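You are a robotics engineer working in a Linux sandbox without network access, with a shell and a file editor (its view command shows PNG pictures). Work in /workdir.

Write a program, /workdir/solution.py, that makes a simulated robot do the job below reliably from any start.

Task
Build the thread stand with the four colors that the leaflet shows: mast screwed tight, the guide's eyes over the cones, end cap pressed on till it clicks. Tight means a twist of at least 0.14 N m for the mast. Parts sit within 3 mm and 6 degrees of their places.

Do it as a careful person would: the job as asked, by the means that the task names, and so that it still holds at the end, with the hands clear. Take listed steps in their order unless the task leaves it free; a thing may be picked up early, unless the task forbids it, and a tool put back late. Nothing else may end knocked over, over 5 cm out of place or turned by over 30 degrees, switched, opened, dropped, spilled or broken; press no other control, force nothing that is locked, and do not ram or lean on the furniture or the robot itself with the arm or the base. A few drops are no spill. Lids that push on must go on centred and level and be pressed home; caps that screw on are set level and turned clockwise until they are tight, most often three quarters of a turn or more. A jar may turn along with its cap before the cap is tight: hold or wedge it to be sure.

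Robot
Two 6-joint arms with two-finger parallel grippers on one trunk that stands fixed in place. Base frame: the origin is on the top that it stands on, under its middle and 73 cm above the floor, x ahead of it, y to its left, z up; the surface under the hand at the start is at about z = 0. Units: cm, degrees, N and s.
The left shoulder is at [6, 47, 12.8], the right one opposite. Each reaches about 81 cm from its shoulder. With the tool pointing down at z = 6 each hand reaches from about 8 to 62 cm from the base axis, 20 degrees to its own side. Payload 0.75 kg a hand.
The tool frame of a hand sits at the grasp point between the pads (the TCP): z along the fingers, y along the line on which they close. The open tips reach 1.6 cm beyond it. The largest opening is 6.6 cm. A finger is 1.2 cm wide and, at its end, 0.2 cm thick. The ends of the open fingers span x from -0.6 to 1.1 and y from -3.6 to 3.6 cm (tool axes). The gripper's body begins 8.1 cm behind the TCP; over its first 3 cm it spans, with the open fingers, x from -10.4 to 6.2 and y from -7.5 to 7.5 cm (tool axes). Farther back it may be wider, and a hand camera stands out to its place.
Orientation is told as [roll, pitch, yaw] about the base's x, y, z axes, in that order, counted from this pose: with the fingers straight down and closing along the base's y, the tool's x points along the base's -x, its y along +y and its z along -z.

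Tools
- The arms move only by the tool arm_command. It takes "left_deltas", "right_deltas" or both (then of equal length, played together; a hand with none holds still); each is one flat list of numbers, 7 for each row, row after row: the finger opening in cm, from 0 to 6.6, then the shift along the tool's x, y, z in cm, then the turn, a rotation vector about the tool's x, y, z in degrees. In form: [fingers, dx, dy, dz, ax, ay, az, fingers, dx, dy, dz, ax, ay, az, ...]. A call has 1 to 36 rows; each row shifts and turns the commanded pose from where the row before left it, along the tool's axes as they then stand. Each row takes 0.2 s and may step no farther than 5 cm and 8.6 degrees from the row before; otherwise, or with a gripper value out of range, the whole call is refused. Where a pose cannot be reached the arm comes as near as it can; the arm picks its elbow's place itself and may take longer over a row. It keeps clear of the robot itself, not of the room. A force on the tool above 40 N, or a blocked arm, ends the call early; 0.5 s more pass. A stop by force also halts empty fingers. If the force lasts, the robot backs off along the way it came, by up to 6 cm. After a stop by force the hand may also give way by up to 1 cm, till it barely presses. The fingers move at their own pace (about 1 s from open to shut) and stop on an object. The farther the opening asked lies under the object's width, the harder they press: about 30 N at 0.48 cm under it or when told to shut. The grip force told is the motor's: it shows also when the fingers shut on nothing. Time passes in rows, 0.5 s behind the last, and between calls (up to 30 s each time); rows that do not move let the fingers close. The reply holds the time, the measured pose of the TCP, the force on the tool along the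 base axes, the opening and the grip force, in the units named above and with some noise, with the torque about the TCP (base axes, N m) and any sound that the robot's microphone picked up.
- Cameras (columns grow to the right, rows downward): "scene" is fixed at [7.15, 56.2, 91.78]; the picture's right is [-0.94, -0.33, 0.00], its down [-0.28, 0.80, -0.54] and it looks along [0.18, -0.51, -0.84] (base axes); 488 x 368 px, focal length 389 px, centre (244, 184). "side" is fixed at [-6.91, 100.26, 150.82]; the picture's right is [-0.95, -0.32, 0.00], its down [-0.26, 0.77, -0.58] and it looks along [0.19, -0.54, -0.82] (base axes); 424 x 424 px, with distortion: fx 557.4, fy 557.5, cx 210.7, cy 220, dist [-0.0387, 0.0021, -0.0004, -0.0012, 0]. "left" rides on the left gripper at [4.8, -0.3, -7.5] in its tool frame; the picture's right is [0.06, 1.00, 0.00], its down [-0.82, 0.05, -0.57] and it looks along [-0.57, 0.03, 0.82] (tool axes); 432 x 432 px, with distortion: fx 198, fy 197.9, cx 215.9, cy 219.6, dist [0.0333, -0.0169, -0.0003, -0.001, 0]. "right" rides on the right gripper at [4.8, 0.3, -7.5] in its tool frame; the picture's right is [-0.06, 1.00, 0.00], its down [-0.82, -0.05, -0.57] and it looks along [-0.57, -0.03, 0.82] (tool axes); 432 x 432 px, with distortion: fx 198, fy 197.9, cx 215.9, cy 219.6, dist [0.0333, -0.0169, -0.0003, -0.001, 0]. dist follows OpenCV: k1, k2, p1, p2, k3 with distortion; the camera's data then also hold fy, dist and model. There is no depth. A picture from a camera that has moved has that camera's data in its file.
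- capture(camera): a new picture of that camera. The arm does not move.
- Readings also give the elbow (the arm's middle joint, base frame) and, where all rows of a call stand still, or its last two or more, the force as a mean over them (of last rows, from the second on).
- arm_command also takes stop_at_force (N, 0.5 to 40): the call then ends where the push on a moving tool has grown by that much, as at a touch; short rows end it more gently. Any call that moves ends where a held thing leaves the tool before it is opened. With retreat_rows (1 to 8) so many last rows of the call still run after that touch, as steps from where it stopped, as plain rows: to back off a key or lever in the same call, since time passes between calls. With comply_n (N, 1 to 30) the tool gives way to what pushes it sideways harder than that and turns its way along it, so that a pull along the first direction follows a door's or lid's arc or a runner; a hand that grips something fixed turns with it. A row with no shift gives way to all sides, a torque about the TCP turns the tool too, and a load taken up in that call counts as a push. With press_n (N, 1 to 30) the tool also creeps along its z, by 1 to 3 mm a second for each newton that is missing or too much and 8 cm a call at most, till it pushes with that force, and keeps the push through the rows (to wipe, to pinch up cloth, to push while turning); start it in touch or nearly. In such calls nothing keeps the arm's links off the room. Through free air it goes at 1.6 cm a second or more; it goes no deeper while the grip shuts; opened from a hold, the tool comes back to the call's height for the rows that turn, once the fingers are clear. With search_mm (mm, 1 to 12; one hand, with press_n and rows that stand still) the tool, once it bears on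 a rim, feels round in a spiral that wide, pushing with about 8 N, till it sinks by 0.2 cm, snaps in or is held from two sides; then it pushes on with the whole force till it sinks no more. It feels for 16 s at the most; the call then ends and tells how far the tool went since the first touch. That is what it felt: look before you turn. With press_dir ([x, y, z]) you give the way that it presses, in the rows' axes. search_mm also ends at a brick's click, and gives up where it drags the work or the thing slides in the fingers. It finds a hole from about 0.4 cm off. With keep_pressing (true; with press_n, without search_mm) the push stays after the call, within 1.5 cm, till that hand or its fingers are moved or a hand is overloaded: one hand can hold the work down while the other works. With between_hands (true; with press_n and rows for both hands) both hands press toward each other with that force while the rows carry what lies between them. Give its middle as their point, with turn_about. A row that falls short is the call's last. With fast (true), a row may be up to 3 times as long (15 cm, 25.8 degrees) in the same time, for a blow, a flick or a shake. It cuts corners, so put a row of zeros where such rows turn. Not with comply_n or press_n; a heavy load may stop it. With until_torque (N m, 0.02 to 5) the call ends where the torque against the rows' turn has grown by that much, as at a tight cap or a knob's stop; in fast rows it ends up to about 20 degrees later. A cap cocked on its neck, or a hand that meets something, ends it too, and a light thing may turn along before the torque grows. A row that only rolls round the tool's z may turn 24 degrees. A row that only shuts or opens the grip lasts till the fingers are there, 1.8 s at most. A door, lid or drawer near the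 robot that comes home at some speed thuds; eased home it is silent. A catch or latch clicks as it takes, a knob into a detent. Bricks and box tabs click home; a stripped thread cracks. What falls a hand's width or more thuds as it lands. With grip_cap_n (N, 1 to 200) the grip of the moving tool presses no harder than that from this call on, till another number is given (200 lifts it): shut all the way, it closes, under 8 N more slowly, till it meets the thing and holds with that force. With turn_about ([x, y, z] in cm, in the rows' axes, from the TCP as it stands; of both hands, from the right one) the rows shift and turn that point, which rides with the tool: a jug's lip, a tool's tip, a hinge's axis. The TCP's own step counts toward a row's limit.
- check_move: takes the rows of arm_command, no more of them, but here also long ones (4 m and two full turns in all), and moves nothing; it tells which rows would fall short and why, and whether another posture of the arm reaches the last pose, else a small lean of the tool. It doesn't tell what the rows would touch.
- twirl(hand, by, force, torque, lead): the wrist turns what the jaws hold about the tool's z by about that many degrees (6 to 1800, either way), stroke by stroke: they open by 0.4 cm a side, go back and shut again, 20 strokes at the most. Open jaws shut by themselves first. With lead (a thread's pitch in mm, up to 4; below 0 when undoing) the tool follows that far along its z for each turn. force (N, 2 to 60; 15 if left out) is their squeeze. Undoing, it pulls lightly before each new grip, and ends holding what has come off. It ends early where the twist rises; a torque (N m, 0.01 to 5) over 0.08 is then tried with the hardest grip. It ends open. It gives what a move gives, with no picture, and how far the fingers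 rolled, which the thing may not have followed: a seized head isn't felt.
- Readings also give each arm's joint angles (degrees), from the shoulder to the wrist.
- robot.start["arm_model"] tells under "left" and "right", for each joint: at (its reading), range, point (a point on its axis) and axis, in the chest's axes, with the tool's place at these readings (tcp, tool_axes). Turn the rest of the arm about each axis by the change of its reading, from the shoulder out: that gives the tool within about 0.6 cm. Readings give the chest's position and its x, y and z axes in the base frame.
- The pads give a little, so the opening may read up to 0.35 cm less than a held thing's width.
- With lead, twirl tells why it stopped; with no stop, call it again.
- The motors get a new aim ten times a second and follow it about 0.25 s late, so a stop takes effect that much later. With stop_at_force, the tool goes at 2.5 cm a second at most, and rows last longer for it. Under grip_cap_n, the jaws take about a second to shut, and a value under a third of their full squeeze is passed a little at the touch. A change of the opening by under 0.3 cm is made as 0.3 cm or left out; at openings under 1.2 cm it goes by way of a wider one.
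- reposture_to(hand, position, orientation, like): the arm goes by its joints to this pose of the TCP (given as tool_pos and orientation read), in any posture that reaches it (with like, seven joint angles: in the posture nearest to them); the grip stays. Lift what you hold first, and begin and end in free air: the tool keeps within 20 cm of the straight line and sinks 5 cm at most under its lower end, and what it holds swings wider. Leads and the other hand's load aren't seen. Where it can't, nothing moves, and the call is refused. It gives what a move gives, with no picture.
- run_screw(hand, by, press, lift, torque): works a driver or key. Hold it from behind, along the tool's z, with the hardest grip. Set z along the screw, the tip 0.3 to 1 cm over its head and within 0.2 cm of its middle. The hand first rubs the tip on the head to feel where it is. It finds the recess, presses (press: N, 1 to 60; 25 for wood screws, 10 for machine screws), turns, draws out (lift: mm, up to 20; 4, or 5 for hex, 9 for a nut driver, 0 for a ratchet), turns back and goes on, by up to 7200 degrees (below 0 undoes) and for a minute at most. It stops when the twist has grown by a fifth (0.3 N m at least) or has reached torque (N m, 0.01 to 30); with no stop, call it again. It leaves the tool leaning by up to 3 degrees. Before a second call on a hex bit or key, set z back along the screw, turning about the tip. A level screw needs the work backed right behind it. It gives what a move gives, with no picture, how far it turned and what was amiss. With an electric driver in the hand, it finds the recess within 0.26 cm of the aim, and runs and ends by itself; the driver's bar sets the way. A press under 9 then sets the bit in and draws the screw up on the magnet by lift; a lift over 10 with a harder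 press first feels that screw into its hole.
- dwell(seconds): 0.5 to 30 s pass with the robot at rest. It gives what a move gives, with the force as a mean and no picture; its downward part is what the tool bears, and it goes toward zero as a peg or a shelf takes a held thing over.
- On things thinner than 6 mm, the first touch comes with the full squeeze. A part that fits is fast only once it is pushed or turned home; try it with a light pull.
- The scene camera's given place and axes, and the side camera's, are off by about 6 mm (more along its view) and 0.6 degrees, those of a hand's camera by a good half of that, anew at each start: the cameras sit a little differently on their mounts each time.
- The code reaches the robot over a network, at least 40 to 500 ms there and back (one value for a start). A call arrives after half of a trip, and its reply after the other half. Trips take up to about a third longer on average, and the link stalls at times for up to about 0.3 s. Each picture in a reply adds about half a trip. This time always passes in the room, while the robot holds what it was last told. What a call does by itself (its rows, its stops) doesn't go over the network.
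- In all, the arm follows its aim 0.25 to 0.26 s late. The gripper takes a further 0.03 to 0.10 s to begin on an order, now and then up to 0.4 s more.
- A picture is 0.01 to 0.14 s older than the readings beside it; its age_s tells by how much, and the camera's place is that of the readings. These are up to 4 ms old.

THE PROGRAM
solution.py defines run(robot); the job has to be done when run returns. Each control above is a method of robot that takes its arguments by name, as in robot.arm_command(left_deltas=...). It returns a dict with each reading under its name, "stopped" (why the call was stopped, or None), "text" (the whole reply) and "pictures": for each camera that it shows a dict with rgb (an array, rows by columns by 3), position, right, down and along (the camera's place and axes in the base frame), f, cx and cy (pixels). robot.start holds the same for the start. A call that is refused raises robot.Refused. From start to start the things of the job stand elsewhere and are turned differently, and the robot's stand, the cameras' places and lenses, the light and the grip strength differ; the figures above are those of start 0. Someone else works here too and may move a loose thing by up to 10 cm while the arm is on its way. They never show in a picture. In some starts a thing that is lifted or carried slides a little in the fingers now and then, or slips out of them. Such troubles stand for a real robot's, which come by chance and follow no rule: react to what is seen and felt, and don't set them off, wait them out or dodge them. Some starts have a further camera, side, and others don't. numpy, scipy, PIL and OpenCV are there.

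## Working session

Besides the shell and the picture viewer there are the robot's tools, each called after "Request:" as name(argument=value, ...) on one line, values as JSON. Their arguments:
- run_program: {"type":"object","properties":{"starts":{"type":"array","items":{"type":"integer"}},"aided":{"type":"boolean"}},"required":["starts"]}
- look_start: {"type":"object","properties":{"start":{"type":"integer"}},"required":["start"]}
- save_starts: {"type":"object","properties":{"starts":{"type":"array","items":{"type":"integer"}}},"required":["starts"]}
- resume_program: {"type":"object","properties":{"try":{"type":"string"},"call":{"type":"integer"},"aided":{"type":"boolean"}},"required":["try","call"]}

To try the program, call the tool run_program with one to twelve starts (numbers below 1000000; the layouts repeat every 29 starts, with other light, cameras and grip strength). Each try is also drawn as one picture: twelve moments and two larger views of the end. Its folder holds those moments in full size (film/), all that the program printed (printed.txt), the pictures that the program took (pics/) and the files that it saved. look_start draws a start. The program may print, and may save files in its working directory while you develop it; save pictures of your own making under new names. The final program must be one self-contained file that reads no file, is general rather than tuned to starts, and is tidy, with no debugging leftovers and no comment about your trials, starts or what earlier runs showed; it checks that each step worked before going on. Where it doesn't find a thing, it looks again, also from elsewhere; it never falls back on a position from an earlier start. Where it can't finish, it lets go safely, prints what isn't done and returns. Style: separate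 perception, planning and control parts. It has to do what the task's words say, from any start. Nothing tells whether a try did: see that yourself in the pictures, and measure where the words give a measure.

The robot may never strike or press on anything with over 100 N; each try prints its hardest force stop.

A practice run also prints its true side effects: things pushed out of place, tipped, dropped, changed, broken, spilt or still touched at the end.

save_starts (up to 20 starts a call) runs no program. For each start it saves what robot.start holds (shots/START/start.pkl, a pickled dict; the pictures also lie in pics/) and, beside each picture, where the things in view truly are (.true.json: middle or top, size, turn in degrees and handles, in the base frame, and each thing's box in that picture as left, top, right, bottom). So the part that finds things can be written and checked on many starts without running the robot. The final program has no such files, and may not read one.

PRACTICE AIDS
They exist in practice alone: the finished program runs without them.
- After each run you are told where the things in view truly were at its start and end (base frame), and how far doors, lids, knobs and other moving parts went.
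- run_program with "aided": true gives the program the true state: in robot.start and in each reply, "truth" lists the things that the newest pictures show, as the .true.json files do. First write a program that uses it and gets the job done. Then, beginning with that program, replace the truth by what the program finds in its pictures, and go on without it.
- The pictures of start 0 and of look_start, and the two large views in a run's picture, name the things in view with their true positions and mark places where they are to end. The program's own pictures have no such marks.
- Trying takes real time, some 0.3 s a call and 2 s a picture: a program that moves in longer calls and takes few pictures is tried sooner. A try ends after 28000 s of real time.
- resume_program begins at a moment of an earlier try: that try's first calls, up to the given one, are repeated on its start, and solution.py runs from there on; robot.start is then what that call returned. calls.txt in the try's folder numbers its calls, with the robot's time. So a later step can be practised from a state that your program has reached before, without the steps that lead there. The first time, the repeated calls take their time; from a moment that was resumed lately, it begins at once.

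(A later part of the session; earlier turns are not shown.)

```bash
cd /workdir && cat src/60_space.py src/65_plan.py
```

```text
# ======================================================================================
# Planning: postures and free paths
# ======================================================================================
EASY_POSTURE = np.array([[-150, 150], [-95, 64], [26, 170], [-130, 130], [14, 118], [-165, 165]])
BACK_OFF = 6.0


def segment_distance(points, a, b):
    along = np.clip((points - a) @ (b - a) / ((b - a) @ (b - a)), 0, 1)
    return np.linalg.norm(points - a - along[:, None] * (b - a), axis=1).min(initial=99.0)


def strain(q):
    """How awkward a posture is: a stretched elbow and a twisted or straight wrist work badly."""
    return (max(0, 45 - q[2]) / 10) ** 2 + (q[3] / 45) ** 2 + (max(0, 30 - q[4]) / 8) ** 2 + (q[5] / 110) ** 2


def joint_distance(a, b):
    """About how far, in cm, the hand goes between two postures."""
    return np.abs((b - a) * [0.9, 0.9, 0.7, 0.35, 0.4, 0.25]).max(-1)


def joint_path(corners):
    steps = [np.linspace(a, b, int(joint_distance(a, b) / 1.2) + 2)[1:] for a, b in zip(corners, corners[1:])]
    return np.vstack([corners[0]] + steps)


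def joint_steps(path, parts):
    """A path with each of its steps cut into parts."""
    return np.vstack([np.linspace(a, b, parts, endpoint=False) for a, b in zip(path, path[1:])])


class Space:
    """The room as one arm meets it, with what that arm carries."""

    def __init__(self, room, arm, opening, load=None, ignore=None, extra=()):
        self.arm, self.board, self.load, self.leaflets = arm, room.board, load, room.all(LEAFLET)
        clouds = [part.pose(part.shape.cloud) for part in room.others(ignore) if part.shape is not LEAFLET]
        self.obstacles = np.vstack([TRUNK.cloud[::3], *extra, *clouds])
        self.tall = self.obstacles[self.obstacles[:, 2] > 9]
        self.fingers = finger_shape(round(opening, 1))

    def posture(self, pose):
        """Joint angles for a tool pose, or None where it isn't in easy reach."""
        q = self.arm.solve(pose)
        if q is None or (q < EASY_POSTURE[:, 0]).any() or (q > EASY_POSTURE[:, 1]).any():
            return None
        return q

    def gap(self, q, low=False):
        """The least distance of arm and load from anything. If `low`, the fingers may skim what is under them."""
        tool, joints = self.arm.place(q)
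        body, fingers = tool(HAND_BODY.corners), tool(self.fingers.corners)
        hand = np.vstack([body, fingers])
        local = tool.local(self.obstacles)
        skim = (fingers[:, 2] - ground_height(self.board, fingers)).min()
        beside = local[self.obstacles[:, 2] > fingers[:, 2].min() - 0.1] if low else local
        gaps = [HAND_BODY.distance(local), self.fingers.distance(beside) + 0.6 * low,
                (body[:, 2] - ground_height(self.board, body)).min(), 6.0 if low and skim > 0 else skim,
                flat_distance(tool.p, joints[1]) - 12, ([68, 88] - np.abs(hand[:, :2])).min(),
                segment_distance(self.tall, joints[3], joints[4]) - 4.5,
                segment_distance(self.tall, joints[2], joints[3]) - 3.5,
                segment_distance(self.tall, joints[1], joints[2]) - 3.5]
        if self.load:
            pose = tool @ self.load.pose
            corners = pose(self.load.shape.corners[::4])
            hand = np.vstack([hand, corners])
            gaps += [self.load.shape.distance(pose.local(self.obstacles)),
                     (corners[:, 2] - ground_height(self.board, corners)).min()]
        return min(gaps + [LEAFLET.distance(leaflet.pose.local(hand)) - 0.5 for leaflet in self.leaflets])

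    def backed(self, pose, distance=BACK_OFF):
        """A tool pose drawn back along the fingers, leaning outward as far as it takes to reach it; or None."""
        back = pose @ Pose((0, 0, -distance))
        outward = cross(unit((pose.p - self.arm.chain.shoulder) * [1, 1, 0]), UP)
        options = (back.turned(outward * lean) for lean in range(0, 21, 4))
        return next((option for option in options if self.posture(option) is not None), None)

    def best(self, options, rise, limit=np.inf):
        """Of (cost, tool pose) options to work at and `rise` (a vector) above, the least awkward: (cost, pose)."""
        rated = []
        for cost, pose in options:
            top = self.posture(pose.shifted(rise))
            q = None if top is None else self.posture(pose)
            if q is not None:
                rated.append((cost + max(strain(q), strain(top)), pose, q, top))
        best = (limit, None)
        for cost, pose, q, top in sorted(rated, key=lambda option: option[0]):
            if cost >= best[0]:
                break
            gap = self.gap(q, low=True)
            back = self.backed(pose) if gap > 0.8 else None
            if back:
                gap = min([gap] + [self.gap(way, low=True) for way in (top, (q + top) / 2, self.posture(back))])
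                if gap > 0.8 and cost + max(0, 3 - gap) ** 2 < best[0]:
                    best = (cost + max(0, 3 - gap) ** 2, pose)
        return best if best[1] else (np.inf, None)

    def _lifted(self, q, height):
        """This posture with the hand raised, and drawn in toward the shoulder as far as needed."""
        pose = self.arm.place(q)[0]
        inward = unit((self.arm.chain.shoulder - pose.p) * [1, 1, 0])
        options = (self.posture(pose.raised(height).shifted(inward * back)) for back in range(0, 18, 3))
        return next((found for found in options if found is not None), None)

    def _waypoints(self, start, goal):
        """Postures over both ends and scattered about the way between them."""
        found = [self._lifted(end, height) for end in (start, goal) for height in (4, 8, 13, 19, 26)]
        chance = np.random.default_rng(0)
        for share in np.linspace(0, 1, 90):
            pose = self.arm.place(start + share * (goal - start))[0]
            if self.load is not None and self.load.shape in (MAST, GUIDE):
                pose = Pose(pose.p, swing((pose @ self.load.pose).axis, UP) @ pose.R)
            found.append(self.posture(pose.shifted(chance.uniform((-18, -18, -2), (18, 18, 14)))))
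        return [q for q in found if q is not None]

    def route(self, start, goal, clearance):
        """A short path between two postures that keeps a clearance, less only near its ends; or None."""
        ends = [min(clearance, self.gap(q)) - 0.15 for q in (start, goal)]

        def clear(q):
            ramps = (end + 0.1 * clearance * max(0, joint_distance(at, q) - 5) for end, at in zip(ends, (start, goal)))
            return self.gap(q) >= min(clearance, *ramps)

        def free(a, b):
            return all(clear(q) for q in np.random.default_rng(0).permutation(joint_path([a, b])))

        if free(start, goal):
            return joint_path([start, goal])
        nodes = np.array([start, goal] + [q for q in self._waypoints(start, goal) if clear(q)])
        lengths, checked = joint_distance(nodes[:, None], nodes[None]) + 6.0, set()
        while True:
            before, order = dijkstra(lengths, indices=1, return_predecessors=True)[1], [0]
            if before[0] < 0:
                return None
            while order[-1] != 1:
                order.append(before[order[-1]])
            for a, b in zip(order, order[1:]):
                if (a, b) not in checked and not free(nodes[a], nodes[b]):
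                    lengths[a, b] = lengths[b, a] = 0
                    break
                checked.add((a, b))
            else:
                return joint_path(nodes[order])
# ======================================================================================
# Planning: steps, holds and relays
# ======================================================================================
LIFT = 4.0
HOVER = 1.5
RELAY_COST = 6.0


class Hold:
    """The tool's pose on a part, the part's width between the pads, and how little it is liked."""

    def __init__(self, pose, width, cost=0.0):
        self.pose, self.width = pose, width
        self.lean = angle_between(pose.axis, -UP)
        self.cost = cost + (self.lean / 15) ** 2
        self.wide, self.loose = min(width + 2.1, FULL_OPENING), min(width + 1.4, FULL_OPENING)


def held(load, width):
    """The hold that the hand has on its load."""
    pose = load.pose.inverse()
    return Hold(flat_pose(0, 0, 0, 90 - heading(pose.R[:, 1])) @ pose if load.shape.spins else pose, width)


def round_holds(height, width, leans, back=0.0, cost=0.0):
    return [Hold(tool_pose(UP * height, 0, lean) @ Pose((0, 0, -back)), width, cost) for lean in leans]


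def flat_holds(x, y, yaws, width, cost=0.0):
    """Holds on a flat part, as low as the finger tips allow."""
    return [Hold(tool_pose((x, y, 0.25 + 1.6 * np.cos(lean) + 0.65 * abs(np.sin(lean))), yaw, np.degrees(lean)), width, cost)
            for yaw in yaws for lean in np.radians(range(-40, 41, 10))]


class Handling:
    """How a sort of part is held and fitted. It meets its pin `entry` above its seat, in a hold that leans
    by `lean` at most. Set down tipped by up to `slack`, it rights itself; with None it can't be set down."""

    def __init__(self, holds, entry, lean, slack):
        self.holds, self.entry, self.lean, self.slack = holds, entry, lean, slack


HANDLING = {
    HOLDER: Handling(round_holds(2.4, 3.8, (0, 10, 20, 30, 40), 0.2) + round_holds(2.0, 3.9, (-60, 60)), 6.2, 43, 22),
    MAST: Handling(round_holds(19.6, 2.5, (0, 8, 15, 22, 30)), 0.86, 36, None),
    GUIDE: Handling(flat_holds(0, -2.9, (90, -90), 1.2) + flat_holds(0, 0, (90, -90), 2.6, 3.0), 2.55, 50, 0),
    CAP: Handling(round_holds(1.0, 2.1, (0, 10, 20, 30), 1.05) + round_holds(1.0, 2.1, (-55, 55), 1.05), 1.15, 38, 22),
    **{cone: Handling(round_holds(8.0, 4.1, (0, 10, 20, 30, 40, 48)) + round_holds(6.5, 4.4, (-52, -44, 44, 52), cost=1.0),
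                      5.75, 58, 8) for cone in CONES.values()},
}


class Step:
    """Fitting one part: its seat on the base, and the part that it goes onto."""

    def __init__(self, shape, on_support, support=BASE, support_seat=(0, 0, 0)):
        self.shape, self.on_support, self.support = shape, on_support, support
        self.seat, self.handling = Pose(on_support + support_seat), HANDLING[shape]

    def accepts(self, base, pose):
        """Whether a part at this pose sits on the seat."""
        at = (base @ self.seat).inverse() @ pose
        wobble = 0.06 * self.seat.p[2]
        return (np.hypot(*at.p[:2]) < 0.45 + wobble and -0.9 < at.p[2] < 0.45 and at.tilt < 9
                and (self.shape.spins or abs(at.yaw) < 2.5))


def assembly_steps(colours):
    """The leaflet's steps in their order. The mast's seat is the start of its thread."""
    mast = BOSS + UP * MAST_SEATED
    return ([Step(HOLDER, pin + UP * 0.1) for pin in PINS]
            + [Step(CONES[colour], pin + UP * 0.55) for colour, pin in zip(colours, PINS)]
            + [Step(MAST, BOSS + UP * MAST_STARTED), Step(GUIDE, UP * COLLAR[1], MAST, mast),
               Step(CAP, UP * HUB_HEIGHT, GUIDE, mast + UP * COLLAR[1])])


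def look_alikes(shape, pose, count=24):
    """The poses in which a part looks just as in this one."""
    if not shape.spins:
        return [pose]
    plain = Pose(pose.p, rot(UP * heading(pose.axis)) @ rot([0, pose.tilt, 0]))
    return [plain @ flat_pose(0, 0, 0, 360 * k / count) for k in range(count)]


def cheapest(options):
    return min(options, key=lambda option: option[0], default=(np.inf,))


class Planner:
    """Finds the easiest way to bring a part to its seat: straight there, or by way of a free spot,
    where it changes hands or holds."""

    def __init__(self, room, arms, step):
        self.room, self.arms, self.step, self.shape = room, arms, step, step.shape
        self.seat = room.one(BASE).pose @ step.seat
        self.candidates = [part for part in room.all(self.shape) if not part.seat]
        self.lone = self.candidates[0] if len(self.candidates) == 1 else None
        self.space = functools.cache(lambda arm, opening, ignore: Space(room, arm, opening, ignore=ignore))
        self.fitting, self.from_spot = functools.cache(self._fitting), functools.cache(self._from_spot)

    def lift(self, pose):
        """The shift that frees a part, also from its pin."""
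        on_pin = np.hypot(*self.seat.local(pose.p)[:2]) < 2 and self.seat.local(pose.p)[2] > -1
        return self.seat.axis * (self.step.handling.entry + HOVER) if on_pin else UP * LIFT

    def taking(self, arm, hold, pose, part, count=24, limit=np.inf):
        """(cost, tool pose) for picking a part up."""
        tools = [alike @ hold.pose for alike in look_alikes(self.shape, pose, count)]
        options = [((pose.tilt > 45) * (angle_between(tool.axis, -UP) / 25) ** 2, tool)
                   for tool in tools if abs(tool.R[2, 1]) < 0.4 and tool.axis[2] < -0.6]
        return self.space(arm, hold.wide, part).best(options, self.lift(pose), limit)

    def _fitting(self, arm, hold):
        """(cost, tool pose) for putting a held part on its seat."""
        if hold.lean > self.step.handling.lean:
            return np.inf, None
        options = [(hold.cost, alike @ hold.pose) for alike in look_alikes(self.shape, self.seat)]
        return self.space(arm, hold.loose, self.lone).best(options, self.seat.axis * (self.step.handling.entry + HOVER))

    def setting(self, arm, hold, spot, limit):
        """(cost, tool pose) for setting a held part down on a spot, tipped if the hold leans far."""
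        tipped = min(self.step.handling.slack, max(0, hold.lean - 36)) * np.sign(hold.pose.axis[0])
        pose = Pose(R=rot([0, tipped, 0]))
        tool = pose.raised(-pose(self.shape.corners)[:, 2].min()) @ hold.pose
        options = [(hold.cost / 4, alike @ tool) for alike in look_alikes(self.shape, spot, 12)]
        return self.space(arm, hold.loose, self.lone).best(options, UP * LIFT, limit)

    def spots(self):
        """Poses on the board, or on the table before it, with room all round; the nearest to the seat first."""
        if self.step.handling.slack is None:
            return []
        board, obstacles = self.room.board, self.space(self.arms[0], FULL_OPENING, self.lone).obstacles
        found, yaws = [], [0] if self.shape.spins else range(0, 360, 30)
        for x, y, yaw in itertools.product((-21, -18, -9, -6, -3, 0, 3, 6, 9), range(-36, 37, 4), yaws):
            pose = board @ flat_pose(x, y, 0, yaw)
            outline = pose(self.shape.corners[::3] * [1, 1, 0])[:, None] + ring(1.5, 0.0, count=4)
            ground = ground_height(board, outline)
            pose.p[2] = ground.max()
            if np.ptp(ground) == 0 and outline[..., 0].min() > 9 and self.shape.distance(pose.local(obstacles)) > 2.0:
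                found.append(pose)
        return sorted(found, key=lambda pose: flat_distance(pose.p, self.seat.p))

    def finishes(self):
        """The arms and holds that can fit the part, the best first: (cost, arm, hold)."""
        options = [(self.fitting(arm, hold)[0], arm, hold) for arm in self.arms for hold in self.step.handling.holds]
        return sorted((option for option in options if option[0] < np.inf), key=lambda option: option[0])

    def _from_spot(self, spot):
        best = self.finishes[0][0] + 12
        for cost, arm, hold in self.finishes:
            if cost < best:
                best = min(best, cost + self.taking(arm, hold, spot, self.lone, 12, best - cost)[0])
        return best if best < self.finishes[0][0] + 12 else np.inf

    def relaying(self, arm, hold, limit):
        """(cost, tool pose) for setting a held part down so that it gets to its seat from there."""
        best = (np.inf, None)
        floor = RELAY_COST + self.finishes[0][0] if self.finishes else np.inf
        for spot in self.spots if floor < limit else ():
            bound = min(limit, best[0] - 0.5) - floor
            cost, tool = self.setting(arm, hold, spot, bound) if bound > 0 else (np.inf, None)
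            if tool:
                best = cheapest([best, (cost + RELAY_COST + self.from_spot(spot), tool)])
        return best

    def destination(self, arm, hold):
        """Where to take a held part: (tool pose, whether that is its seat)."""
        cost, tool = self.fitting(arm, hold)
        relay = self.relaying(arm, hold, cost - 1)
        if min(cost, relay[0]) == np.inf:
            raise Trouble(f"there is no way to bring the {self.shape.name} to its seat")
        return (relay[1], False) if relay[0] < cost - 1 else (tool, True)

    def grasp(self):
        """Which part to pick up and how: (part, arm, hold, tool pose)."""
        takes = [(*self.taking(arm, hold, part.pose, part), part, arm, hold)
                 for part in self.candidates for arm in self.arms for hold in self.step.handling.holds]
        takes = sorted((take for take in takes if take[1]), key=lambda take: take[0] + take[4].cost / 4)
        best = cheapest((cost + self.fitting(arm, hold)[0], part, arm, hold, tool) for cost, tool, part, arm, hold in takes)
        tried = set()
        for cost, tool, part, arm, hold in takes:
            if (arm, hold) not in tried:
                tried.add((arm, hold))
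                best = cheapest([best, (cost + self.relaying(arm, hold, best[0] - cost - 0.5)[0], part, arm, hold, tool)])
        if best[0] == np.inf:
            raise Trouble(f"there is no {self.shape.name} that can be brought to its seat")
        return best[1:]


def thread_axis(base, mast):
    """The frame that the mast turns in, from where its collar is seen, half way down the thread."""
    collar = base.local(mast(UP * np.mean(COLLAR)))
    return base @ Pose((*collar[:2], BOSS[2] + (MAST_STARTED + MAST_SEATED) / 2))


def stroke(space, axis, hold):
    """The longest clockwise turn, in steps of 10 degrees, that a hand can make round the mast: tool poses."""
    tools = [axis @ flat_pose(0, 0, 0, -angle) @ hold for angle in range(0, 720, 10)]
    best, run, last = [], [], None
    for tool in tools:
        q = space.posture(tool)
        easy = q is not None and q[2] > 30 and abs(q[3]) < 50
        run = (run if last is not None and np.abs(q - last).max() < 30 else []) + [tool] if easy else []
        best, last = max(best, run, key=len), q if easy else None
    return best


def screwing_plan(room, arms, mast):
    """The arm and the hold that turn the mast best: (arm, hold)."""
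    options = []
    for arm, hold in itertools.product(arms, round_holds(19.6, 2.5, (0, 4, 8, 12, 16, 22, 30))):
        space = Space(room, arm, hold.wide, ignore=mast)
        tools = stroke(space, mast.pose, hold.pose)
        if len(tools) > 5 and space.backed(tools[len(tools) // 2]):
            worst = max(strain(space.posture(tool) * [1, 1, 1, 1, 1, 0]) for tool in tools)
            options.append((40 / len(tools) + hold.lean / 5 + worst, arm, hold))
    if not options:
        raise Trouble("no hand can turn the mast")
    return cheapest(options)[1:]


def side_views(space, point):
    """Up to three tool poses from which the hand's camera sees a point from close by and from different sides."""
    outward, found = heading(point - space.arm.chain.shoulder), []
    for side in (-70, 0, 70):
        tools = [tool_pose(point, outward + side + turn, lean) @ Pose((-1, 0, -back))
                 for turn in (-20, 0, 20) for lean in (10, 25, 40) for back in (8, 12)]
        options = [(strain(q) + abs(tool.tilt - 155) / 15 + np.linalg.norm(tool.p - point) / 4, tool)
                   for tool in tools for q in [space.posture(tool)] if q is not None and space.gap(q) > 2.5]
        found += cheapest(options)[1:]
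    return found
```

```bash
cd /workdir && cat src/70_control.py src/80_worker.py
```

```text
# ======================================================================================
# Control: moving soft arms accurately
# ======================================================================================
class Arm:
    """One arm. Its joints trail their commands by a sag and by a play that follows the last move."""
    SAG = np.array([0.0, -0.88, -0.45, 0.0, 0.0, 0.0])
    PLAY = np.array([0.18, 0.7, 0.45, 0.13, 0.2, 0.15])
    STIFFNESS = np.array([43.0, 265.0, 227.0, 10.4, 37.0, 10.4])  # N m a radian

    def __init__(self, hand, calibration):
        self.hand, self.calibration, self.chain = hand, calibration, calibration.chains[hand]
        self.play, self.way = self.PLAY.copy(), np.zeros(6)
        self.grip, self.load, self.width, self.aim = FULL_OPENING, None, None, None

    def note(self, reply):
        turn = Rotation.from_euler("xyz", reply[self.hand + "_orientation"], degrees=True).as_matrix()
        self.read = Pose(reply[self.hand + "_tool_pos"], turn @ TOOL_DOWN)
        self.opening = reply[self.hand + "_opening"]
        self.force = np.array(reply[self.hand + "_contact_force"])
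        self.torque = np.array(reply[self.hand + "_torque"])
        joints, finer = np.array(reply[self.hand + "_joint angles"])[Chain.JOINTS], self.chain.inverse(self.read)
        self.read_q = finer if finer is not None and np.abs(finer - joints).max() < 2 else joints

    def resume(self):
        """Takes the command to be where a free arm's would be."""
        self.aim = self.read_q + self.SAG + self.way * self.play

    @property
    def q(self):
        return self.read_q + self.calibration.offsets(self.hand, self.read_q)

    @property
    def pose(self):
        return self.place(self.q)[0]

    def place(self, q):
        """The true tool pose and a point on each joint's axis, for true joint angles."""
        tool, _, joints = self.chain.forward(q)
        return tool.shifted(self.calibration.shift(self.hand)), joints

    def solve(self, pose):
        return self.chain.inverse(pose.shifted(-self.calibration.shift(self.hand)))

    def line(self, start, goal):
        """Postures along a straight line between two tool poses."""
        count = int(max(np.linalg.norm(goal.p - start.p), np.linalg.norm(rotvec(start.R.T @ goal.R)) / 4) / 1.5) + 2
        path = [self.solve(start.toward(goal, share)) for share in np.linspace(0, 1, count)]
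        if any(q is None for q in path):
            raise Trouble("a place is out of reach")

    def bend(self, q, force):
        """How far the joints' command must lie beyond a posture for the tool to push with a force."""
        tool, axes, joints = self.chain.forward(q)
        return np.degrees(cross(axes, tool.p - joints) @ force / 100 / self.STIFFNESS)

    def cloud(self):
        tool, joints = self.place(self.q)
        links = np.vstack([np.linspace(joints[1], joints[2], 12), np.linspace(joints[2], joints[4], 12)])
        hand = np.vstack([HAND_BODY.cloud[::5], finger_shape(round(self.opening, 1)).cloud[::3]])
        return np.vstack([tool(hand)] + [links + 4 * side for side in np.vstack([np.eye(3), -np.eye(3)])])

    def paced(self, path, speed):
        """The path cut into rows of at most `speed` cm, with a gentle start and end."""
        poses = [self.chain.forward(q)[0] for q in path]
        length = np.r_[0, np.cumsum([max(np.linalg.norm(b.p - a.p), 0.55 * np.linalg.norm(rotvec(a.R.T @ b.R)), 1e-6)
                                     for a, b in zip(poses, poses[1:])])]
        steps = next(s for s in (np.minimum(np.minimum(np.arange(1, n + 1), np.arange(n, 0, -1) - 0.4) / 2.5, 1)
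                                 for n in itertools.count(1)) if speed * s.sum() >= length[-1])
        at = np.cumsum(steps) / steps.sum() * length[-1]
        return np.stack([np.interp(at, length, path[:, j]) for j in range(6)], 1)

    def rows(self, postures):
        """The rows that take the arm through these true postures."""
        rows, last, pose = [], self.q, self.chain.forward(self.aim)[0]
        for q in postures:
            self.way = np.where(np.abs(q - last) > 0.02, np.sign(q - last), self.way)
            last = np.where(np.abs(q - last) > 0.02, q, last)
            offsets = self.calibration.offsets(self.hand, q - self.calibration.offsets(self.hand, q))
            self.aim = q - offsets + self.SAG + self.way * self.play
            goal = self.chain.forward(self.aim)[0]
            count = int(max(np.linalg.norm(goal.p - pose.p) / 4.9, np.linalg.norm(rotvec(pose.R.T @ goal.R)) / 8.5)) + 1
            for k in range(count):
                step = pose.toward(goal, k / count).inverse() @ pose.toward(goal, (k + 1) / count)
                rows.append([self.grip, *step.p, *rotvec(step.R)])
            pose = goal
        return rows

    def still(self, count=1):
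        return [[self.grip, 0, 0, 0, 0, 0, 0]] * count


class Hands:
    """Both arms and their cameras."""

    def __init__(self, robot):
        self.robot = robot
        self.calibration = Calibration({hand: Chain(robot.start, hand) for hand in ("left", "right")})
        self.arms = self.left, self.right = [Arm(hand, self.calibration) for hand in ("left", "right")]
        self.gains = {hand: np.ones(3) for hand in ("left", "right")}
        self.heard = ""
        self.note(robot.start)
        for arm in self.arms:
            arm.resume()

    def other(self, arm):
        return self.right if arm is self.left else self.left

    def note(self, reply):
        self.heard += str(reply.get("heard") or "")
        for arm in self.arms:
            arm.note(reply)
        return reply

    def send(self, rows, **options):
        """Plays rows for one or both arms; tells whether they ended at the torque asked for."""
        count = max(len(own) for own in rows.values())
        rows = {arm: own + arm.still(count - len(own)) for arm, own in rows.items()}
        for first in range(0, count, 36):
            deltas = {arm.hand + "_deltas": [float(v) for row in own[first:first + 36] for v in row]
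                      for arm, own in rows.items()}
            stopped = self.note(self.robot.arm_command(**deltas, **options))["stopped"]
            if stopped:
                for arm in rows:
                    arm.way, arm.aim = np.zeros(6), arm.read_q.copy()
                if "until_torque" in options and "torque" in stopped:
                    return True
                raise Trouble(stopped)
        return False

    def follow(self, paths, speed=3.5, free=True, **options):
        """Moves arms along paths of true postures. `free` tells that nothing is in the way."""
        ways = {arm: arm.way for arm in paths}
        stopped = self.send({arm: arm.rows(arm.paced(path, speed)) for arm, path in paths.items()}, **options)
        if free and not stopped:
            for arm, path in paths.items():
                turned = (ways[arm] * arm.way < 0) & (np.abs(path[-1] - path[0]) > 1.5)
                lesson = np.clip((path[-1] - arm.q) * arm.way, -0.5, 0.5) * turned
                arm.play = np.clip(arm.play + 0.06 * lesson, 0.6 * arm.PLAY, 1.8 * arm.PLAY)
                arm.resume()
        return stopped

    def set_grip(self, arm, opening, **options):
        arm.grip = float(np.clip(opening, 0, FULL_OPENING))
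        self.send({arm: arm.still(2)}, **options)

    def relax(self, arm):
        """Takes out of the command whatever pushes on the work, so that nothing springs on release."""
        arm.way = np.zeros(6)
        self.send({arm: arm.rows([arm.q]) + arm.still()})

    def nudge(self, arm, pose, point, free=True):
        """A small step that brings a point of the tool to where `pose` has it. Big joints that
        would have to turn back a little stay put, and the wrist makes up for them."""
        q, goal = arm.q, arm.solve(pose)
        if goal is None:
            raise Trouble("a place is out of reach")
        step = goal - q
        stuck = (step * arm.way < 0) & (np.abs(step) < [0.08, 0.35, 0.35, 0, 0, 0.5])
        if stuck.any():
            tool, axes, joints = arm.chain.forward(q)
            slope = Chain.jacobian(axes, joints, tool(point)) * np.array([0.02, 0.02, 0.02, 1, 1, 0.15])[:, None]
            rest = slope[:, ~stuck]
            step[~stuck] += np.linalg.solve(rest.T @ rest + 1e-3 * np.eye(rest.shape[1]),
                                            rest.T @ slope[:, stuck] @ step[stuck])
            step[stuck] = 0
        return self.follow({arm: np.array([q, q + step])}, 2.0, free)

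    def picture(self, arm):
        picture = self.robot.capture(camera=arm.hand)["pictures"][arm.hand]
        view = View(picture, arm.hand, arm.read_q, arm.read, arm.opening)
        self.gains[arm.hand] = view.balance(self.gains[arm.hand])
        return view

    def look(self, arm):
        view = self.picture(arm)
        self.calibration.add(view)
        return view
# ======================================================================================
# Control: looking, picking and placing
# ======================================================================================
# Tool poses (x, y, z, yaw, lean) of the left hand, mirrored for the right one, that overlook the table.
INNER_SURVEY = [(27, 17, 30, -35, 0), (31, 19, 30, -80, -12), (30, 24, 30, 100, 0)]
OUTER_SURVEY = [(26, 20, 30, 10, 15), (35, 30, 30, -20, -7), (36, 38, 31, 80, -5), (30, 47, 31, 30, -10),
                (38, 50, 30, -70, 12)]
PARKING = [(25, 36, 33, -20, 0), (24, 28, 35, -35, 0), (30, 44, 35, -10, 0), (32, 32, 38, -25, 0)]
TCP = np.zeros(3)


def mirrored(arm, spot, shift=TCP):
    x, y, z, yaw, lean = spot
    side = 1 if arm.hand == "left" else -1
    return tool_pose(np.array([x, side * y, z]) + shift, side * yaw, lean)


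class Worker:
    """Single moves of the hands among the parts."""

    def __init__(self, robot):
        self.hands = Hands(robot)
        self.arms, self.room = self.hands.arms, Room(self.hands.calibration)

    def space(self, arm):
        return Space(self.room, arm, max(arm.grip, arm.opening), arm.load, extra=[self.hands.other(arm).cloud()])

    def travel(self, arm, pose):
        space, goal = self.space(arm), arm.solve(pose)
        if goal is not None and space.gap(goal, low=True) > 0.3:
            for clearance, speed in ((3.5, 3.6), (1.5, 2.2)):
                path = space.route(arm.q, goal, clearance)
                if path is not None:
                    self.hands.follow({arm: path}, speed)
                    return
        raise Trouble(f"there is no free way for the {arm.hand} hand")

    def slide(self, arm, *poses, speed=2.0, free=True):
        """Moves along straight lines."""
        path = [arm.line(start, goal) for start, goal in zip((arm.pose,) + poses, poses)]
        self.hands.follow({arm: np.vstack(path)}, speed, free)

    def settle(self, arm, pose, point, tolerance):
        """Brings a point of the tool to where a pose has it, within a tolerance sideways."""
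        for _ in range(5):
            miss = pose(point) - arm.pose(point)
            if np.hypot(*miss[:2]) < tolerance and abs(miss[2]) < 0.2:
                return
            self.hands.nudge(arm, pose, point)

    def park(self, arm):
        spots, space = [mirrored(arm, spot) for spot in PARKING], self.space(arm)
        if min(np.linalg.norm(arm.pose.p - spot.p) for spot in spots) > 2:
            self.travel(arm, max(spots, key=lambda spot: min(space.gap(arm.solve(spot)), 4.0)))

    def back_off(self, arm):
        space = self.space(arm)
        pose = space.backed(arm.pose) or space.backed(arm.pose, BACK_OFF / 2)
        if pose:
            self.slide(arm, pose, speed=1.6, free=False)
            arm.resume()

    def look(self, arm):
        view = self.hands.look(arm)
        if arm.load:
            fit_load(view, arm.load)
        self.room.check(view)
        return view

    def sweep(self, arms, spots, shift, take):
        """Pictures from survey poses, which lie above everything on the table."""
        views = []
        for spot in spots:
            self.hands.follow({arm: joint_path([arm.q, arm.solve(mirrored(arm, spot, shift))]) for arm in arms}, 4.2)
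            views += [take(arm) for arm in arms]
        return views

    def first_survey(self):
        """Looks over the table, calibrates the arms on the board and finds the parts."""
        hands, calibration = self.hands, self.hands.calibration
        views = [hands.picture(arm) for arm in self.arms]
        lifted = {arm: arm.pose.shifted(4 * unit((arm.chain.shoulder - arm.pose.p) * [1, 1, 0])) for arm in self.arms}
        hands.follow({arm: arm.line(arm.pose, pose.raised(30 - pose.p[2])) for arm, pose in lifted.items()})
        for shift in ((0, 0, 0), (2, 0, 2), (-2, 0, 1)):
            views += self.sweep(self.arms, INNER_SURVEY, np.array(shift), hands.picture)
            calibration.seed_board(views)
            views += self.sweep(self.arms, OUTER_SURVEY, shift + self.board_shift(), hands.picture)
            if calibration.solve(views) > 0.9:
                self.room.take_stock(views)
                return views
        raise Trouble("the arms can't be calibrated on the board")

    def board_shift(self):
        return np.array([0.0, np.clip(self.room.board.p[1], -10, 10), 0.0])

    def survey(self, turn):
        """Looks over the table again with the empty hands, from other places for each turn."""
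        arms = [arm for arm in self.arms if not arm.load]
        shift = np.array([(0, 0, 2), (3, 0, 2), (-2, 0, 3)][turn % 3])
        for arm in sorted(self.arms, key=lambda arm: abs(arm.pose.p[1])):
            self.park(arm)
        for arm in arms:
            arm.grip = FULL_OPENING
            self.travel(arm, mirrored(arm, INNER_SURVEY[0], shift))
        views = self.sweep(arms, INNER_SURVEY, shift, self.hands.look)
        views += self.sweep(arms, OUTER_SURVEY, shift + self.board_shift(), self.hands.look)
        self.room.take_stock(views, [arm.load.shape for arm in self.arms if arm.load])
        return views

    def inspect(self, part):
        """Tells from close by, and from several sides, how a small part lies."""
        arm = min(self.arms, key=lambda arm: flat_distance(arm.chain.shoulder, part.middle))
        self.park(self.hands.other(arm))
        arm.grip, views = FULL_OPENING, []
        for pose in side_views(self.space(arm), part.middle):
            self.travel(arm, pose)
            views.append(self.look(arm))
        floor = np.r_[part.middle[:2], ground_height(self.room.board, part.middle)]
        self.room.parts.remove(part)
        fit = fit_resting(views, part.shape, [part.pose] + [pose.shifted(floor) for pose in rest_poses(part.shape)], self.room)
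        if not fit.holds():
            raise Trouble(f"the {part.shape.name} is not where it was")
        part.pose = fit.pose
        self.room.parts.append(part)

    def pick(self, part, arm, hold, tool, lift):
        """Picks a part up, unless a last look shows that it has to be planned anew."""
        self.park(self.hands.other(arm))
        arm.grip, before = hold.wide, part.pose
        self.travel(arm, self.space(arm).backed(tool))
        if not self.room.refit(part, [self.look(arm)]):
            raise Trouble(f"the {part.shape.name} is not where it was")
        planned, tool = tool, part.pose @ before.inverse() @ tool
        if np.linalg.norm(tool.p - planned.p) > 1.0:
            return
        self.slide(arm, tool @ Pose((0, 0, -0.5)))
        self.settle(arm, tool, TCP, 0.1)
        self.hands.set_grip(arm, 0)
        if abs(arm.opening - hold.width) > 0.7:
            raise Trouble(f"the fingers did not close on the {part.shape.name} as they should")
        self.take_over(arm, part)
        self.slide(arm, arm.pose.shifted(lift), speed=1.2)
        self.look(arm)

    def take_over(self, arm, part):
        self.room.parts.remove(part)
        arm.load, arm.width = Part(part.shape, arm.pose.inverse() @ part.pose), arm.opening

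    def release(self, arm, pose):
        """Lets go of the load, which should come to rest at a pose, and sees where it is."""
        part = Part(arm.load.shape, pose)
        self.hands.relax(arm)
        arm.load = None
        self.room.parts.append(part)
        self.hands.set_grip(arm, arm.width + 1.5)
        arm.resume()
        self.back_off(arm)
        view = self.look(arm)
        if not self.room.refit(part, [view]):
            raise Trouble(f"the {part.shape.name} is not where it was put")
        return view

    def put_down(self, arm, tool):
        self.travel(arm, tool.raised(LIFT))
        self.look(arm)
        ground = ground_height(self.room.board, tool.p)
        tool = tool.raised(ground - (tool @ arm.load.pose)(arm.load.shape.corners)[:, 2].min())
        self.slide(arm, tool.raised(0.6))
        self.slide(arm, tool.raised(-0.35), speed=0.5, free=False)
        pose = arm.pose @ arm.load.pose
        self.release(arm, flat_pose(*pose.p[:2], ground, pose.yaw))

    def recover(self):
        """After trouble: forgets a load that is gone, opens empty hands and draws them clear."""
        self.hands.send({arm: arm.still() for arm in self.arms}, grip_cap_n=200)
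        for arm in self.arms:
            if arm.load and arm.opening < arm.width - 0.8:
                arm.load = None
            if not arm.load and arm.grip == 0:
                self.hands.relax(arm)
                self.hands.set_grip(arm, arm.opening + 2)
            if arm.load and self.space(arm).gap(arm.q) < 1:
                self.slide(arm, arm.pose.raised(HANDLING[arm.load.shape].entry + 1), speed=1.2, free=False)
            elif not arm.load and self.space(arm).gap(arm.q) < 2.5:
                self.back_off(arm)
            arm.resume()
```

```bash
cd /workdir && cat src/85_job.py src/90_run.py; cat dev/rec.py; cat dev/build.py
```

```text
# ======================================================================================
# Control: the assembly
# ======================================================================================
SEARCH = np.vstack([np.zeros((1, 3)), ring(0.2, 0.0, count=6)[[0, 3, 1, 4, 2, 5]], ring(0.42, 0.0, count=8)])
PEEKS = [(0, 0, 0), (0, 2.5, 0), (0, -2.5, 0), (2.5, 0, 0), (-2.5, 0, 0)]
TIGHT = 0.27  # N m as read at the wrist, with its friction; the mast needs 0.14


class Assembler(Worker):
    """Fits the parts to the base."""

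    def aim(self, arm, step):
        """Looks at the load and at what it goes onto: its pose on the seat, as this arm reckons places."""
        room, hover = self.room, arm.pose
        for peek in PEEKS:
            pose = hover.shifted(hover.R @ peek * [1, 1, 0])
            if any(peek):
                if self.space(arm).posture(pose) is None:
                    continue
                self.slide(arm, pose)
            view, support = self.look(arm), room.one(step.support)
            if step.support is not BASE:
                room.refit(room.one(BASE), [view])
            if room.refit(support, [view]):
                break
        else:
            raise Trouble(f"the {step.support.name} is not where it was")
        seat = Pose(support.pose(step.on_support), room.one(BASE).pose.R)
        seat, held = arm.pose @ view.tool.inverse() @ seat, arm.pose @ arm.load.pose
        return Pose(seat.p, swing(held.axis, seat.axis) @ held.R) if step.shape.spins else seat

    def thread(self, arm, seat, entry):
        """Lowers the load over its pin as long as it follows the command; tells whether it went down."""
        tool, foot, up = seat @ arm.load.pose.inverse(), arm.load.pose.p, seat.axis
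        self.slide(arm, tool.shifted(up * (entry + 1.1)), speed=1.5)
        self.settle(arm, tool.shifted(up * (entry + 0.4)), foot, 0.04 if arm.load.shape not in CONES.values() else 0.2)
        for height, speed, lag in ((entry - 0.9, 0.5, 0.78), (entry - 1.35, 0.5, 1.02), (-0.3, 1.0, 1.2)):
            if height < -0.3 or entry > 1.35 or lag < 1.2:
                self.slide(arm, tool.shifted(up * height), speed=speed, free=False)
                if (arm.pose(foot) - seat.p) @ up - height > lag:
                    return False
        return True

    def press(self, arm, down):
        """Presses the load home with a growing force; tells whether it clicked."""
        q = arm.q
        for force in range(3, 34, 3):
            if self.clicked():
                break
            self.hands.send({arm: arm.rows([q + arm.bend(q, down * force)]) + arm.still(2)})
        return self.clicked()

    def clicked(self):
        return "snap" in self.hands.heard or "click" in self.hands.heard

    def insert(self, arm, step, tool):
        """Puts the load on its seat, feeling round for the pin if it misses."""
        entry, up = step.handling.entry, self.room.one(BASE).pose.axis
        high = tool.shifted(up * (entry + 2 * HOVER))
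        self.travel(arm, high if self.space(arm).posture(high) is not None else tool.shifted(up * (entry + HOVER)))
        self.hands.heard = ""
        for offset in SEARCH:
            seat = self.aim(arm, step).shifted(offset)
            if self.thread(arm, seat, entry) and (step.shape is not CAP or self.press(arm, -up)):
                break
            self.slide(arm, (seat @ arm.load.pose.inverse()).shifted(up * (entry + HOVER)), speed=1.0, free=False)
            arm.resume()
        else:
            raise Trouble(f"the {step.shape.name} does not go onto its pin")
        base = self.room.one(BASE)
        view = self.release(arm, Pose(self.room.one(step.support).pose(step.on_support), seat.R))
        self.room.refit(base, [view])

    def seated(self, step):
        """Whether the step's part is on its seat; from then on it moves with the base."""
        base = self.room.one(BASE).pose
        for part in self.room.all(step.shape):
            if step.accepts(base, part.pose):
                part.seat = base.inverse() @ part.pose
                return True
        return False

    def fit(self, step):
        """Brings a part to its seat, from wherever it lies or is held."""
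        for _ in range(6):
            if self.seated(step):
                return
            if not any(arm.load for arm in self.arms):
                if step.shape is CAP:
                    self.inspect(self.room.one(CAP))
                planner = Planner(self.room, self.arms, step)
                part, *how = planner.grasp()
                self.pick(part, *how, planner.lift(part.pose))
            for arm in [arm for arm in self.arms if arm.load]:
                self.park(self.hands.other(arm))
                tool, final = Planner(self.room, self.arms, step).destination(arm, held(arm.load, arm.width))
                if final:
                    self.insert(arm, step, tool)
                else:
                    self.put_down(arm, tool)
        raise Trouble(f"the {step.shape.name} does not sit right")

    def tighten(self, arm, path):
        """Turns on in small steps with the hardest grip; tells whether the mast got tight."""
        twists = []
        for q in joint_steps(path, 2)[1:]:
            self.hands.send({arm: arm.rows([q]) + arm.still(2)})
            twists.append(-arm.torque @ arm.pose.axis)
            if twists[-1] >= TIGHT or sum(twist > 0.7 * TIGHT for twist in twists) >= 4:
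                return True
            if len(twists) >= 8 and max(twists[-3:]) < 0.1:
                break
        return False

    def screw(self):
        """Turns the mast home stroke by stroke with a light grip, then tight with a hard one."""
        room, hands = self.room, self.hands
        mast, base = room.one(MAST), room.one(BASE)
        arm, hold = screwing_plan(room, self.arms, mast)
        self.park(hands.other(arm))
        arm.grip, space = hold.wide, Space(room, arm, hold.wide, ignore=mast)
        tools = stroke(space, mast.pose, hold.pose)
        self.travel(arm, space.backed(tools[len(tools) // 2]))
        view = self.look(arm)
        if not (room.refit(base, [view]) and room.refit(mast, [view])):
            raise Trouble("the mast is not where it was")
        axis = arm.pose @ view.tool.inverse() @ thread_axis(base.pose, mast.pose)
        tools = stroke(space, axis, hold.pose)
        path = np.array([arm.solve(tool) for tool in tools])
        at, turned, snug = len(tools) // 2, 0, False
        self.slide(arm, tools[at])
        while True:
            hands.follow({arm: np.vstack([arm.q, path[at::-1]])}, 4.2)
            self.settle(arm, tools[0], TCP, 0.08)
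            hands.set_grip(arm, 0, grip_cap_n=200 if snug else 12)
            if abs(arm.opening - hold.width) > 0.7:
                raise Trouble("the fingers did not close on the mast as they should")
            own = path - path[0] + arm.q
            tight = snug and self.tighten(arm, own)
            snug = snug ^ (not tight) if snug else hands.follow({arm: own}, 4.2, free=False, until_torque=0.1)
            at = int(joint_distance(path, arm.q).argmin())
            turned += 10 * at
            hands.relax(arm)
            hands.set_grip(arm, hold.wide, grip_cap_n=200)
            arm.resume()
            if tight or turned > 9 * 360:
                break
        self.back_off(arm)
        room.place(mast, base.pose @ Pose(BOSS + UP * MAST_SEATED))
        view = self.look(arm)
        if not (room.refit(base, [view]) and room.refit(mast, [view]) and tight):
            raise Trouble("the mast does not get tight")

    def do(self, step):
        self.fit(step)
        if step.shape is MAST:
            self.screw()

    def read_leaflet(self):
        """Surveys the table until all parts are found and the leaflet's colours are plain."""
        views = self.first_survey()
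        for turn in range(1, 5):
            leaflets = self.room.all(LEAFLET)
            colours = read_colours(views, leaflets[0].pose, self.room.parts) if leaflets else None
            if colours and (turn > 2 or all(len(self.room.all(shape)) >= count for shape, count in INVENTORY.items())):
                return colours
            views = views + self.survey(turn)
        raise Trouble("the leaflet can't be read")

    def persist(self, step, troubles):
        """Does a step; after trouble it looks over the table and takes the step up from what it sees."""
        for attempt in range(6):
            try:
                if attempt:
                    self.recover()
                    self.survey(attempt - 1)
                return self.do(step)
            except troubles as trouble:
                print(f"{step.shape.name}: {trouble}")
        raise Trouble(f"gave up on the {step.shape.name}")

    def clear_hands(self):
        """Sets down what is still held and parks both arms."""
        self.recover()
        for arm in sorted(self.arms, key=lambda arm: abs(arm.pose.p[1])):
            self.park(arm)
def run(robot):
    assembler, troubles = Assembler(robot), (Trouble, robot.Refused)
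    steps = None
    try:
        colours = assembler.read_leaflet()
        print("The leaflet shows:", ", ".join(colours))
        steps = assembly_steps(colours)
        while steps:
            assembler.persist(steps[0], troubles)
            steps.pop(0)
        print("The thread stand is built.")
    except troubles as trouble:
        left = "the whole stand" if steps is None else ", ".join(step.shape.name for step in steps)
        print(f"Stopped: {trouble}. Not done: {left}.")
    try:
        assembler.clear_hands()
    except troubles as trouble:
        print(f"The hands are not parked: {trouble}.")
import resource, pickle, time, traceback, json
np.set_printoptions(suppress=True, linewidth=200)
REC = {'views': [], 'calls': [], 'marks': {}, 'fits': []}
RESUME = None
NOTE = open('note.txt', 'a')
def note(*a): print(*[np.round(x, 2) if isinstance(x, (np.ndarray, float, np.floating)) else x for x in a], file=NOTE, flush=True)
def pp(p): return 'p%s t%.1f/%.0f y%.1f' % (np.round(p.p, 2), p.tilt, heading(p.axis), p.yaw)
def pr(p): return None if p is None else (p.p, p.R)
SHAPES = {s.name: s for s in INVENTORY}
def pstate(parts): return [(p.shape.name, pr(p.pose), pr(p.seat)) for p in parts]
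def unstate(l):
    out = []
    for n, p, s in l: out.append(Part(SHAPES[n], Pose(*p))); out[-1].seat = s and Pose(*s)
    return out
def _slim(v):
    d = dict(v.__dict__); d.pop('cache'); d.pop('pixels')
    for k in ('read', 'pose', 'tool', 'read_tool'): d[k] = pr(d[k])
    d['carried'] = pstate(v.carried); return d
def wrap_method(owner, name, before=None, after=None):
    inner = getattr(owner, name)
    def outer(*a, **k):
        state = before(*a, **k) if before else None
        r = inner(*a, **k)
        if after: after(state, r, *a, **k)
        return r
    setattr(owner, name, outer)
def _pic(_, v, self, arm):
    v.index = len(REC['views']); v.call = self.robot.n; REC['views'].append(v); cv2.imwrite('v%d.png' % v.index, v.pixels)
    if v.index > 70 or v.index > 18 and REC.get('step') is not None:
        for i, old in enumerate(REC['views'][:-20] if REC.get('step') is None else REC['views'][:-2]):
            if not isinstance(old, dict): REC['views'][i] = _slim(old)
wrap_method(Hands, 'picture', after=_pic)
def _look(_, v, self, arm): v.parts = pstate(self.room.parts); v.board = pr(self.room.board)
wrap_method(Worker, 'look', after=_look)
LAST = []
_fit_pose = fit_pose
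def fit_pose(*a, **k):
    f = _fit_pose(*a, **k); LAST.append(f); return f
def _refit0(self, part, views): LAST.clear(); return part.pose
def _refit1(old, r, self, part, views):
    note(' refit', part.shape.name, 'v%d' % views[0].index, len(views), pp(part.pose), 'moved', part.pose.p - old.p, ' '.join('%.2f/%d' % (f.share, f.count) for f in LAST), '' if r else 'FAILED')
    REC['fits'].append((part.shape.name, [v.index for v in views], pr(old), pr(part.pose)))
wrap_method(Room, 'refit', _refit0, _refit1)
_fit_load = fit_load
def fit_load(view, load):
    old = load.pose; LAST.clear(); f = _fit_load(view, load); turn = rotvec(load.pose.R @ old.R.T); g = old.local([0, 0, 0])
    note(' load', 'v%d' % view.index, 'slid', load.pose(g), 'turned', turn, '%.2f/%d' % (f.share, f.count), 'WIDE' if len(LAST) > 5 else ''); return f
wrap_method(Worker, 'pick', lambda self, part, arm, hold, tool, lift: note('PICK', part.shape.name, arm.hand, 'lean %.0f' % hold.lean, pp(part.pose), 'q', arm.solve(tool).round(0)))
wrap_method(Worker, 'put_down', lambda self, arm, tool: note('PUTDOWN', arm.hand, pp(tool)))
wrap_method(Worker, 'inspect', after=lambda _, r, self, part: note('INSPECTED', pp(part.pose)))
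wrap_method(Worker, 'survey', lambda self, turn: note('SURVEY', turn))
wrap_method(Worker, 'settle', lambda self, *a: self.hands.robot.n, lambda n, r, self, arm, pose, point, tol: note(' settled', self.hands.robot.n - n, arm.pose(point) - pose(point)))
wrap_method(Worker, 'travel', after=lambda _, r, self, arm, pose: note(' travelled', arm.hand, arm.pose.p - pose.p))
wrap_method(Room, 'take_stock', after=lambda _, r, self, *a: note('STOCK', len(self.parts), 'board', self.calibration.x[-3:], *['\n   %s %s' % (p.shape.name, pp(p.pose)) for p in self.parts]))
wrap_method(Calibration, 'solve', after=lambda _, r, *a: note('CALIB', r))
wrap_method(Assembler, 'insert', lambda self, arm, step, tool: (mark(self, 'insert%d' % REC['step']), note('INSERT', arm.hand, 'q', arm.solve(tool).round(0))))
wrap_method(Assembler, 'thread', after=lambda _, r, self, arm, seat, entry: note('THREAD', r, 'foot', arm.pose(arm.load.pose.p) - seat.p, 'entry', entry))
wrap_method(Assembler, 'press', after=lambda _, r, self, arm, down: note('PRESS', r, arm.force))
wrap_method(Assembler, 'screw', lambda self: (mark(self, 'screw'), note('SCREW')))
wrap_method(Assembler, 'tighten', after=lambda _, r, self, arm, path: note('TIGHTEN', r, arm.hand, arm.torque, 'lean', angle_between(arm.pose.axis, -UP)))
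def _seated(_, r, self, step):
    if r: note('SEATED', step.shape.name, *[pp(step.seat.inverse() @ p.seat) for p in self.room.all(step.shape) if p.seat and step.accepts(self.room.one(BASE).pose, p.pose)])
wrap_method(Assembler, 'seated', after=_seated)
def _trouble(self, text): Exception.__init__(self, text); note('TROUBLE', text, [f.name for f in traceback.extract_stack()[-6:-1]])
Trouble.__init__ = _trouble
def _persist(self, step, troubles): REC['step'] = step.index; mark(self, 'step%d' % step.index); note('STEP', step.index, step.shape.name, 'MB', resource.getrusage(resource.RUSAGE_SELF).ru_maxrss // 1024)
wrap_method(Assembler, 'persist', _persist)
_steps = assembly_steps
def assembly_steps(colours):
    steps = _steps(colours)
    for i, s in enumerate(steps): s.index = i
    return steps[RESUME[2]['step'] if RESUME else 0:]
def mark(c, name):
    cal = c.hands.calibration
    REC['marks'].setdefault(name, pickle.loads(pickle.dumps((c.hands.robot.n, dict(step=REC['step'], cal=(cal.x, cal.mean, cal.info), parts=pstate(c.room.parts), gains=c.hands.gains,
        arms=[(a.way, a.aim, a.play, a.grip, a.width, a.load and pstate([a.load])) for a in c.arms])))))
_read = Assembler.read_leaflet
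def read_leaflet(c):
    if not RESUME: return _read(c)
    s = RESUME[2]; cal = c.hands.calibration; cal.x, cal.mean, cal.info = s['cal']; c.hands.gains = s['gains']; c.room.parts = unstate(s['parts']); c.hands.robot.n = RESUME[0]
    c.hands.note(c.hands.robot.dwell(seconds=.5))
    for a, (a.way, a.aim, a.play, a.grip, a.width, l) in zip(c.arms, s['arms']): a.load = l and unstate(l)[0]
    return ['blue', 'white', 'black', 'beige']
Assembler.read_leaflet = read_leaflet
class Logged:
    def __init__(s, robot): s.r = robot; s.start = robot.start; s.Refused = robot.Refused; s.n = 0
    def __getattr__(s, name):
        def call(**k):
            try: r = getattr(s.r, name)(**k)
            except s.Refused as e: note('REFUSED', e); raise
            s.n += 1
            if name != 'capture':
                hs = [h for h in ('left', 'right') if h + '_deltas' in k]
                note('  #%d %.1fs' % (s.n, r['clock']), {a: b for a, b in k.items() if not a.endswith('_deltas')} or '', *[
                    '%s n%d %s %s F%s T%s g%.2f/%.0f' % (h[0], len(k.get(h + '_deltas', ())) // 7, r[h + '_tool_pos'], r[h + '_orientation'], r[h + '_contact_force'], r[h + '_torque'], r[h + '_opening'], r[h + '_gripper_force']) for h in hs], r['stopped'] or '')
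                extra = [l for l in r['text'].split('\n') if not l.startswith(('left', 'right', 'clock', 'chest', 'stops so far'))]
                if extra: note('TEXT', ' | '.join(extra)[:300])
                REC['calls'].append((s.n, k, {a: b for a, b in r.items() if a != 'pictures'}))
            elif r.get('truth'):
                REC['calls'].append((s.n, k, {'truth': r['truth']}))
            return r
        return call
_run = run
def run(robot):
    robot = Logged(robot)
    try: _run(robot)
    except Exception: print(traceback.format_exc()[-600:]); note('CRASH', traceback.format_exc())
    note('CALLS', robot.n, 'MB', resource.getrusage(resource.RUSAGE_SELF).ru_maxrss // 1024, 'cpu', time.process_time())
    pickle.dump(dict(REC, start={k: v for k, v in robot.start.items() if k != 'pictures'}, views=[v if isinstance(v, dict) else _slim(v) for v in REC['views']]), open('log.pkl', 'wb'))
import glob,sys,pickle,base64
def text(extra=(),pre=''):
    t='\n\n'.join(open(f).read().rstrip('\n')+'\n' for f in sorted(glob.glob('/workdir/src/*.py'))+list(extra)).replace('\n\n\n\n','\n\n\n')
    return t+pre
if __name__=='__main__':
    a=sys.argv[1:]; pre=''
    if a and a[0]=='--state':
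        run,name=a[1].split(':'); a=a[2:]
        L=pickle.load(open(glob.glob(f'/workdir/runs/{run}*/log.pkl')[0],'rb')); n,s=L['marks'][name]
        pre='\nimport base64\nRESUME=(%d,%r,pickle.loads(base64.b64decode(%r)))\n'%(n,name,base64.b64encode(pickle.dumps(s)).decode()); print('resume call',n, list(L['marks']))
    open('/workdir/solution.py','w').write(text(a,pre))
```

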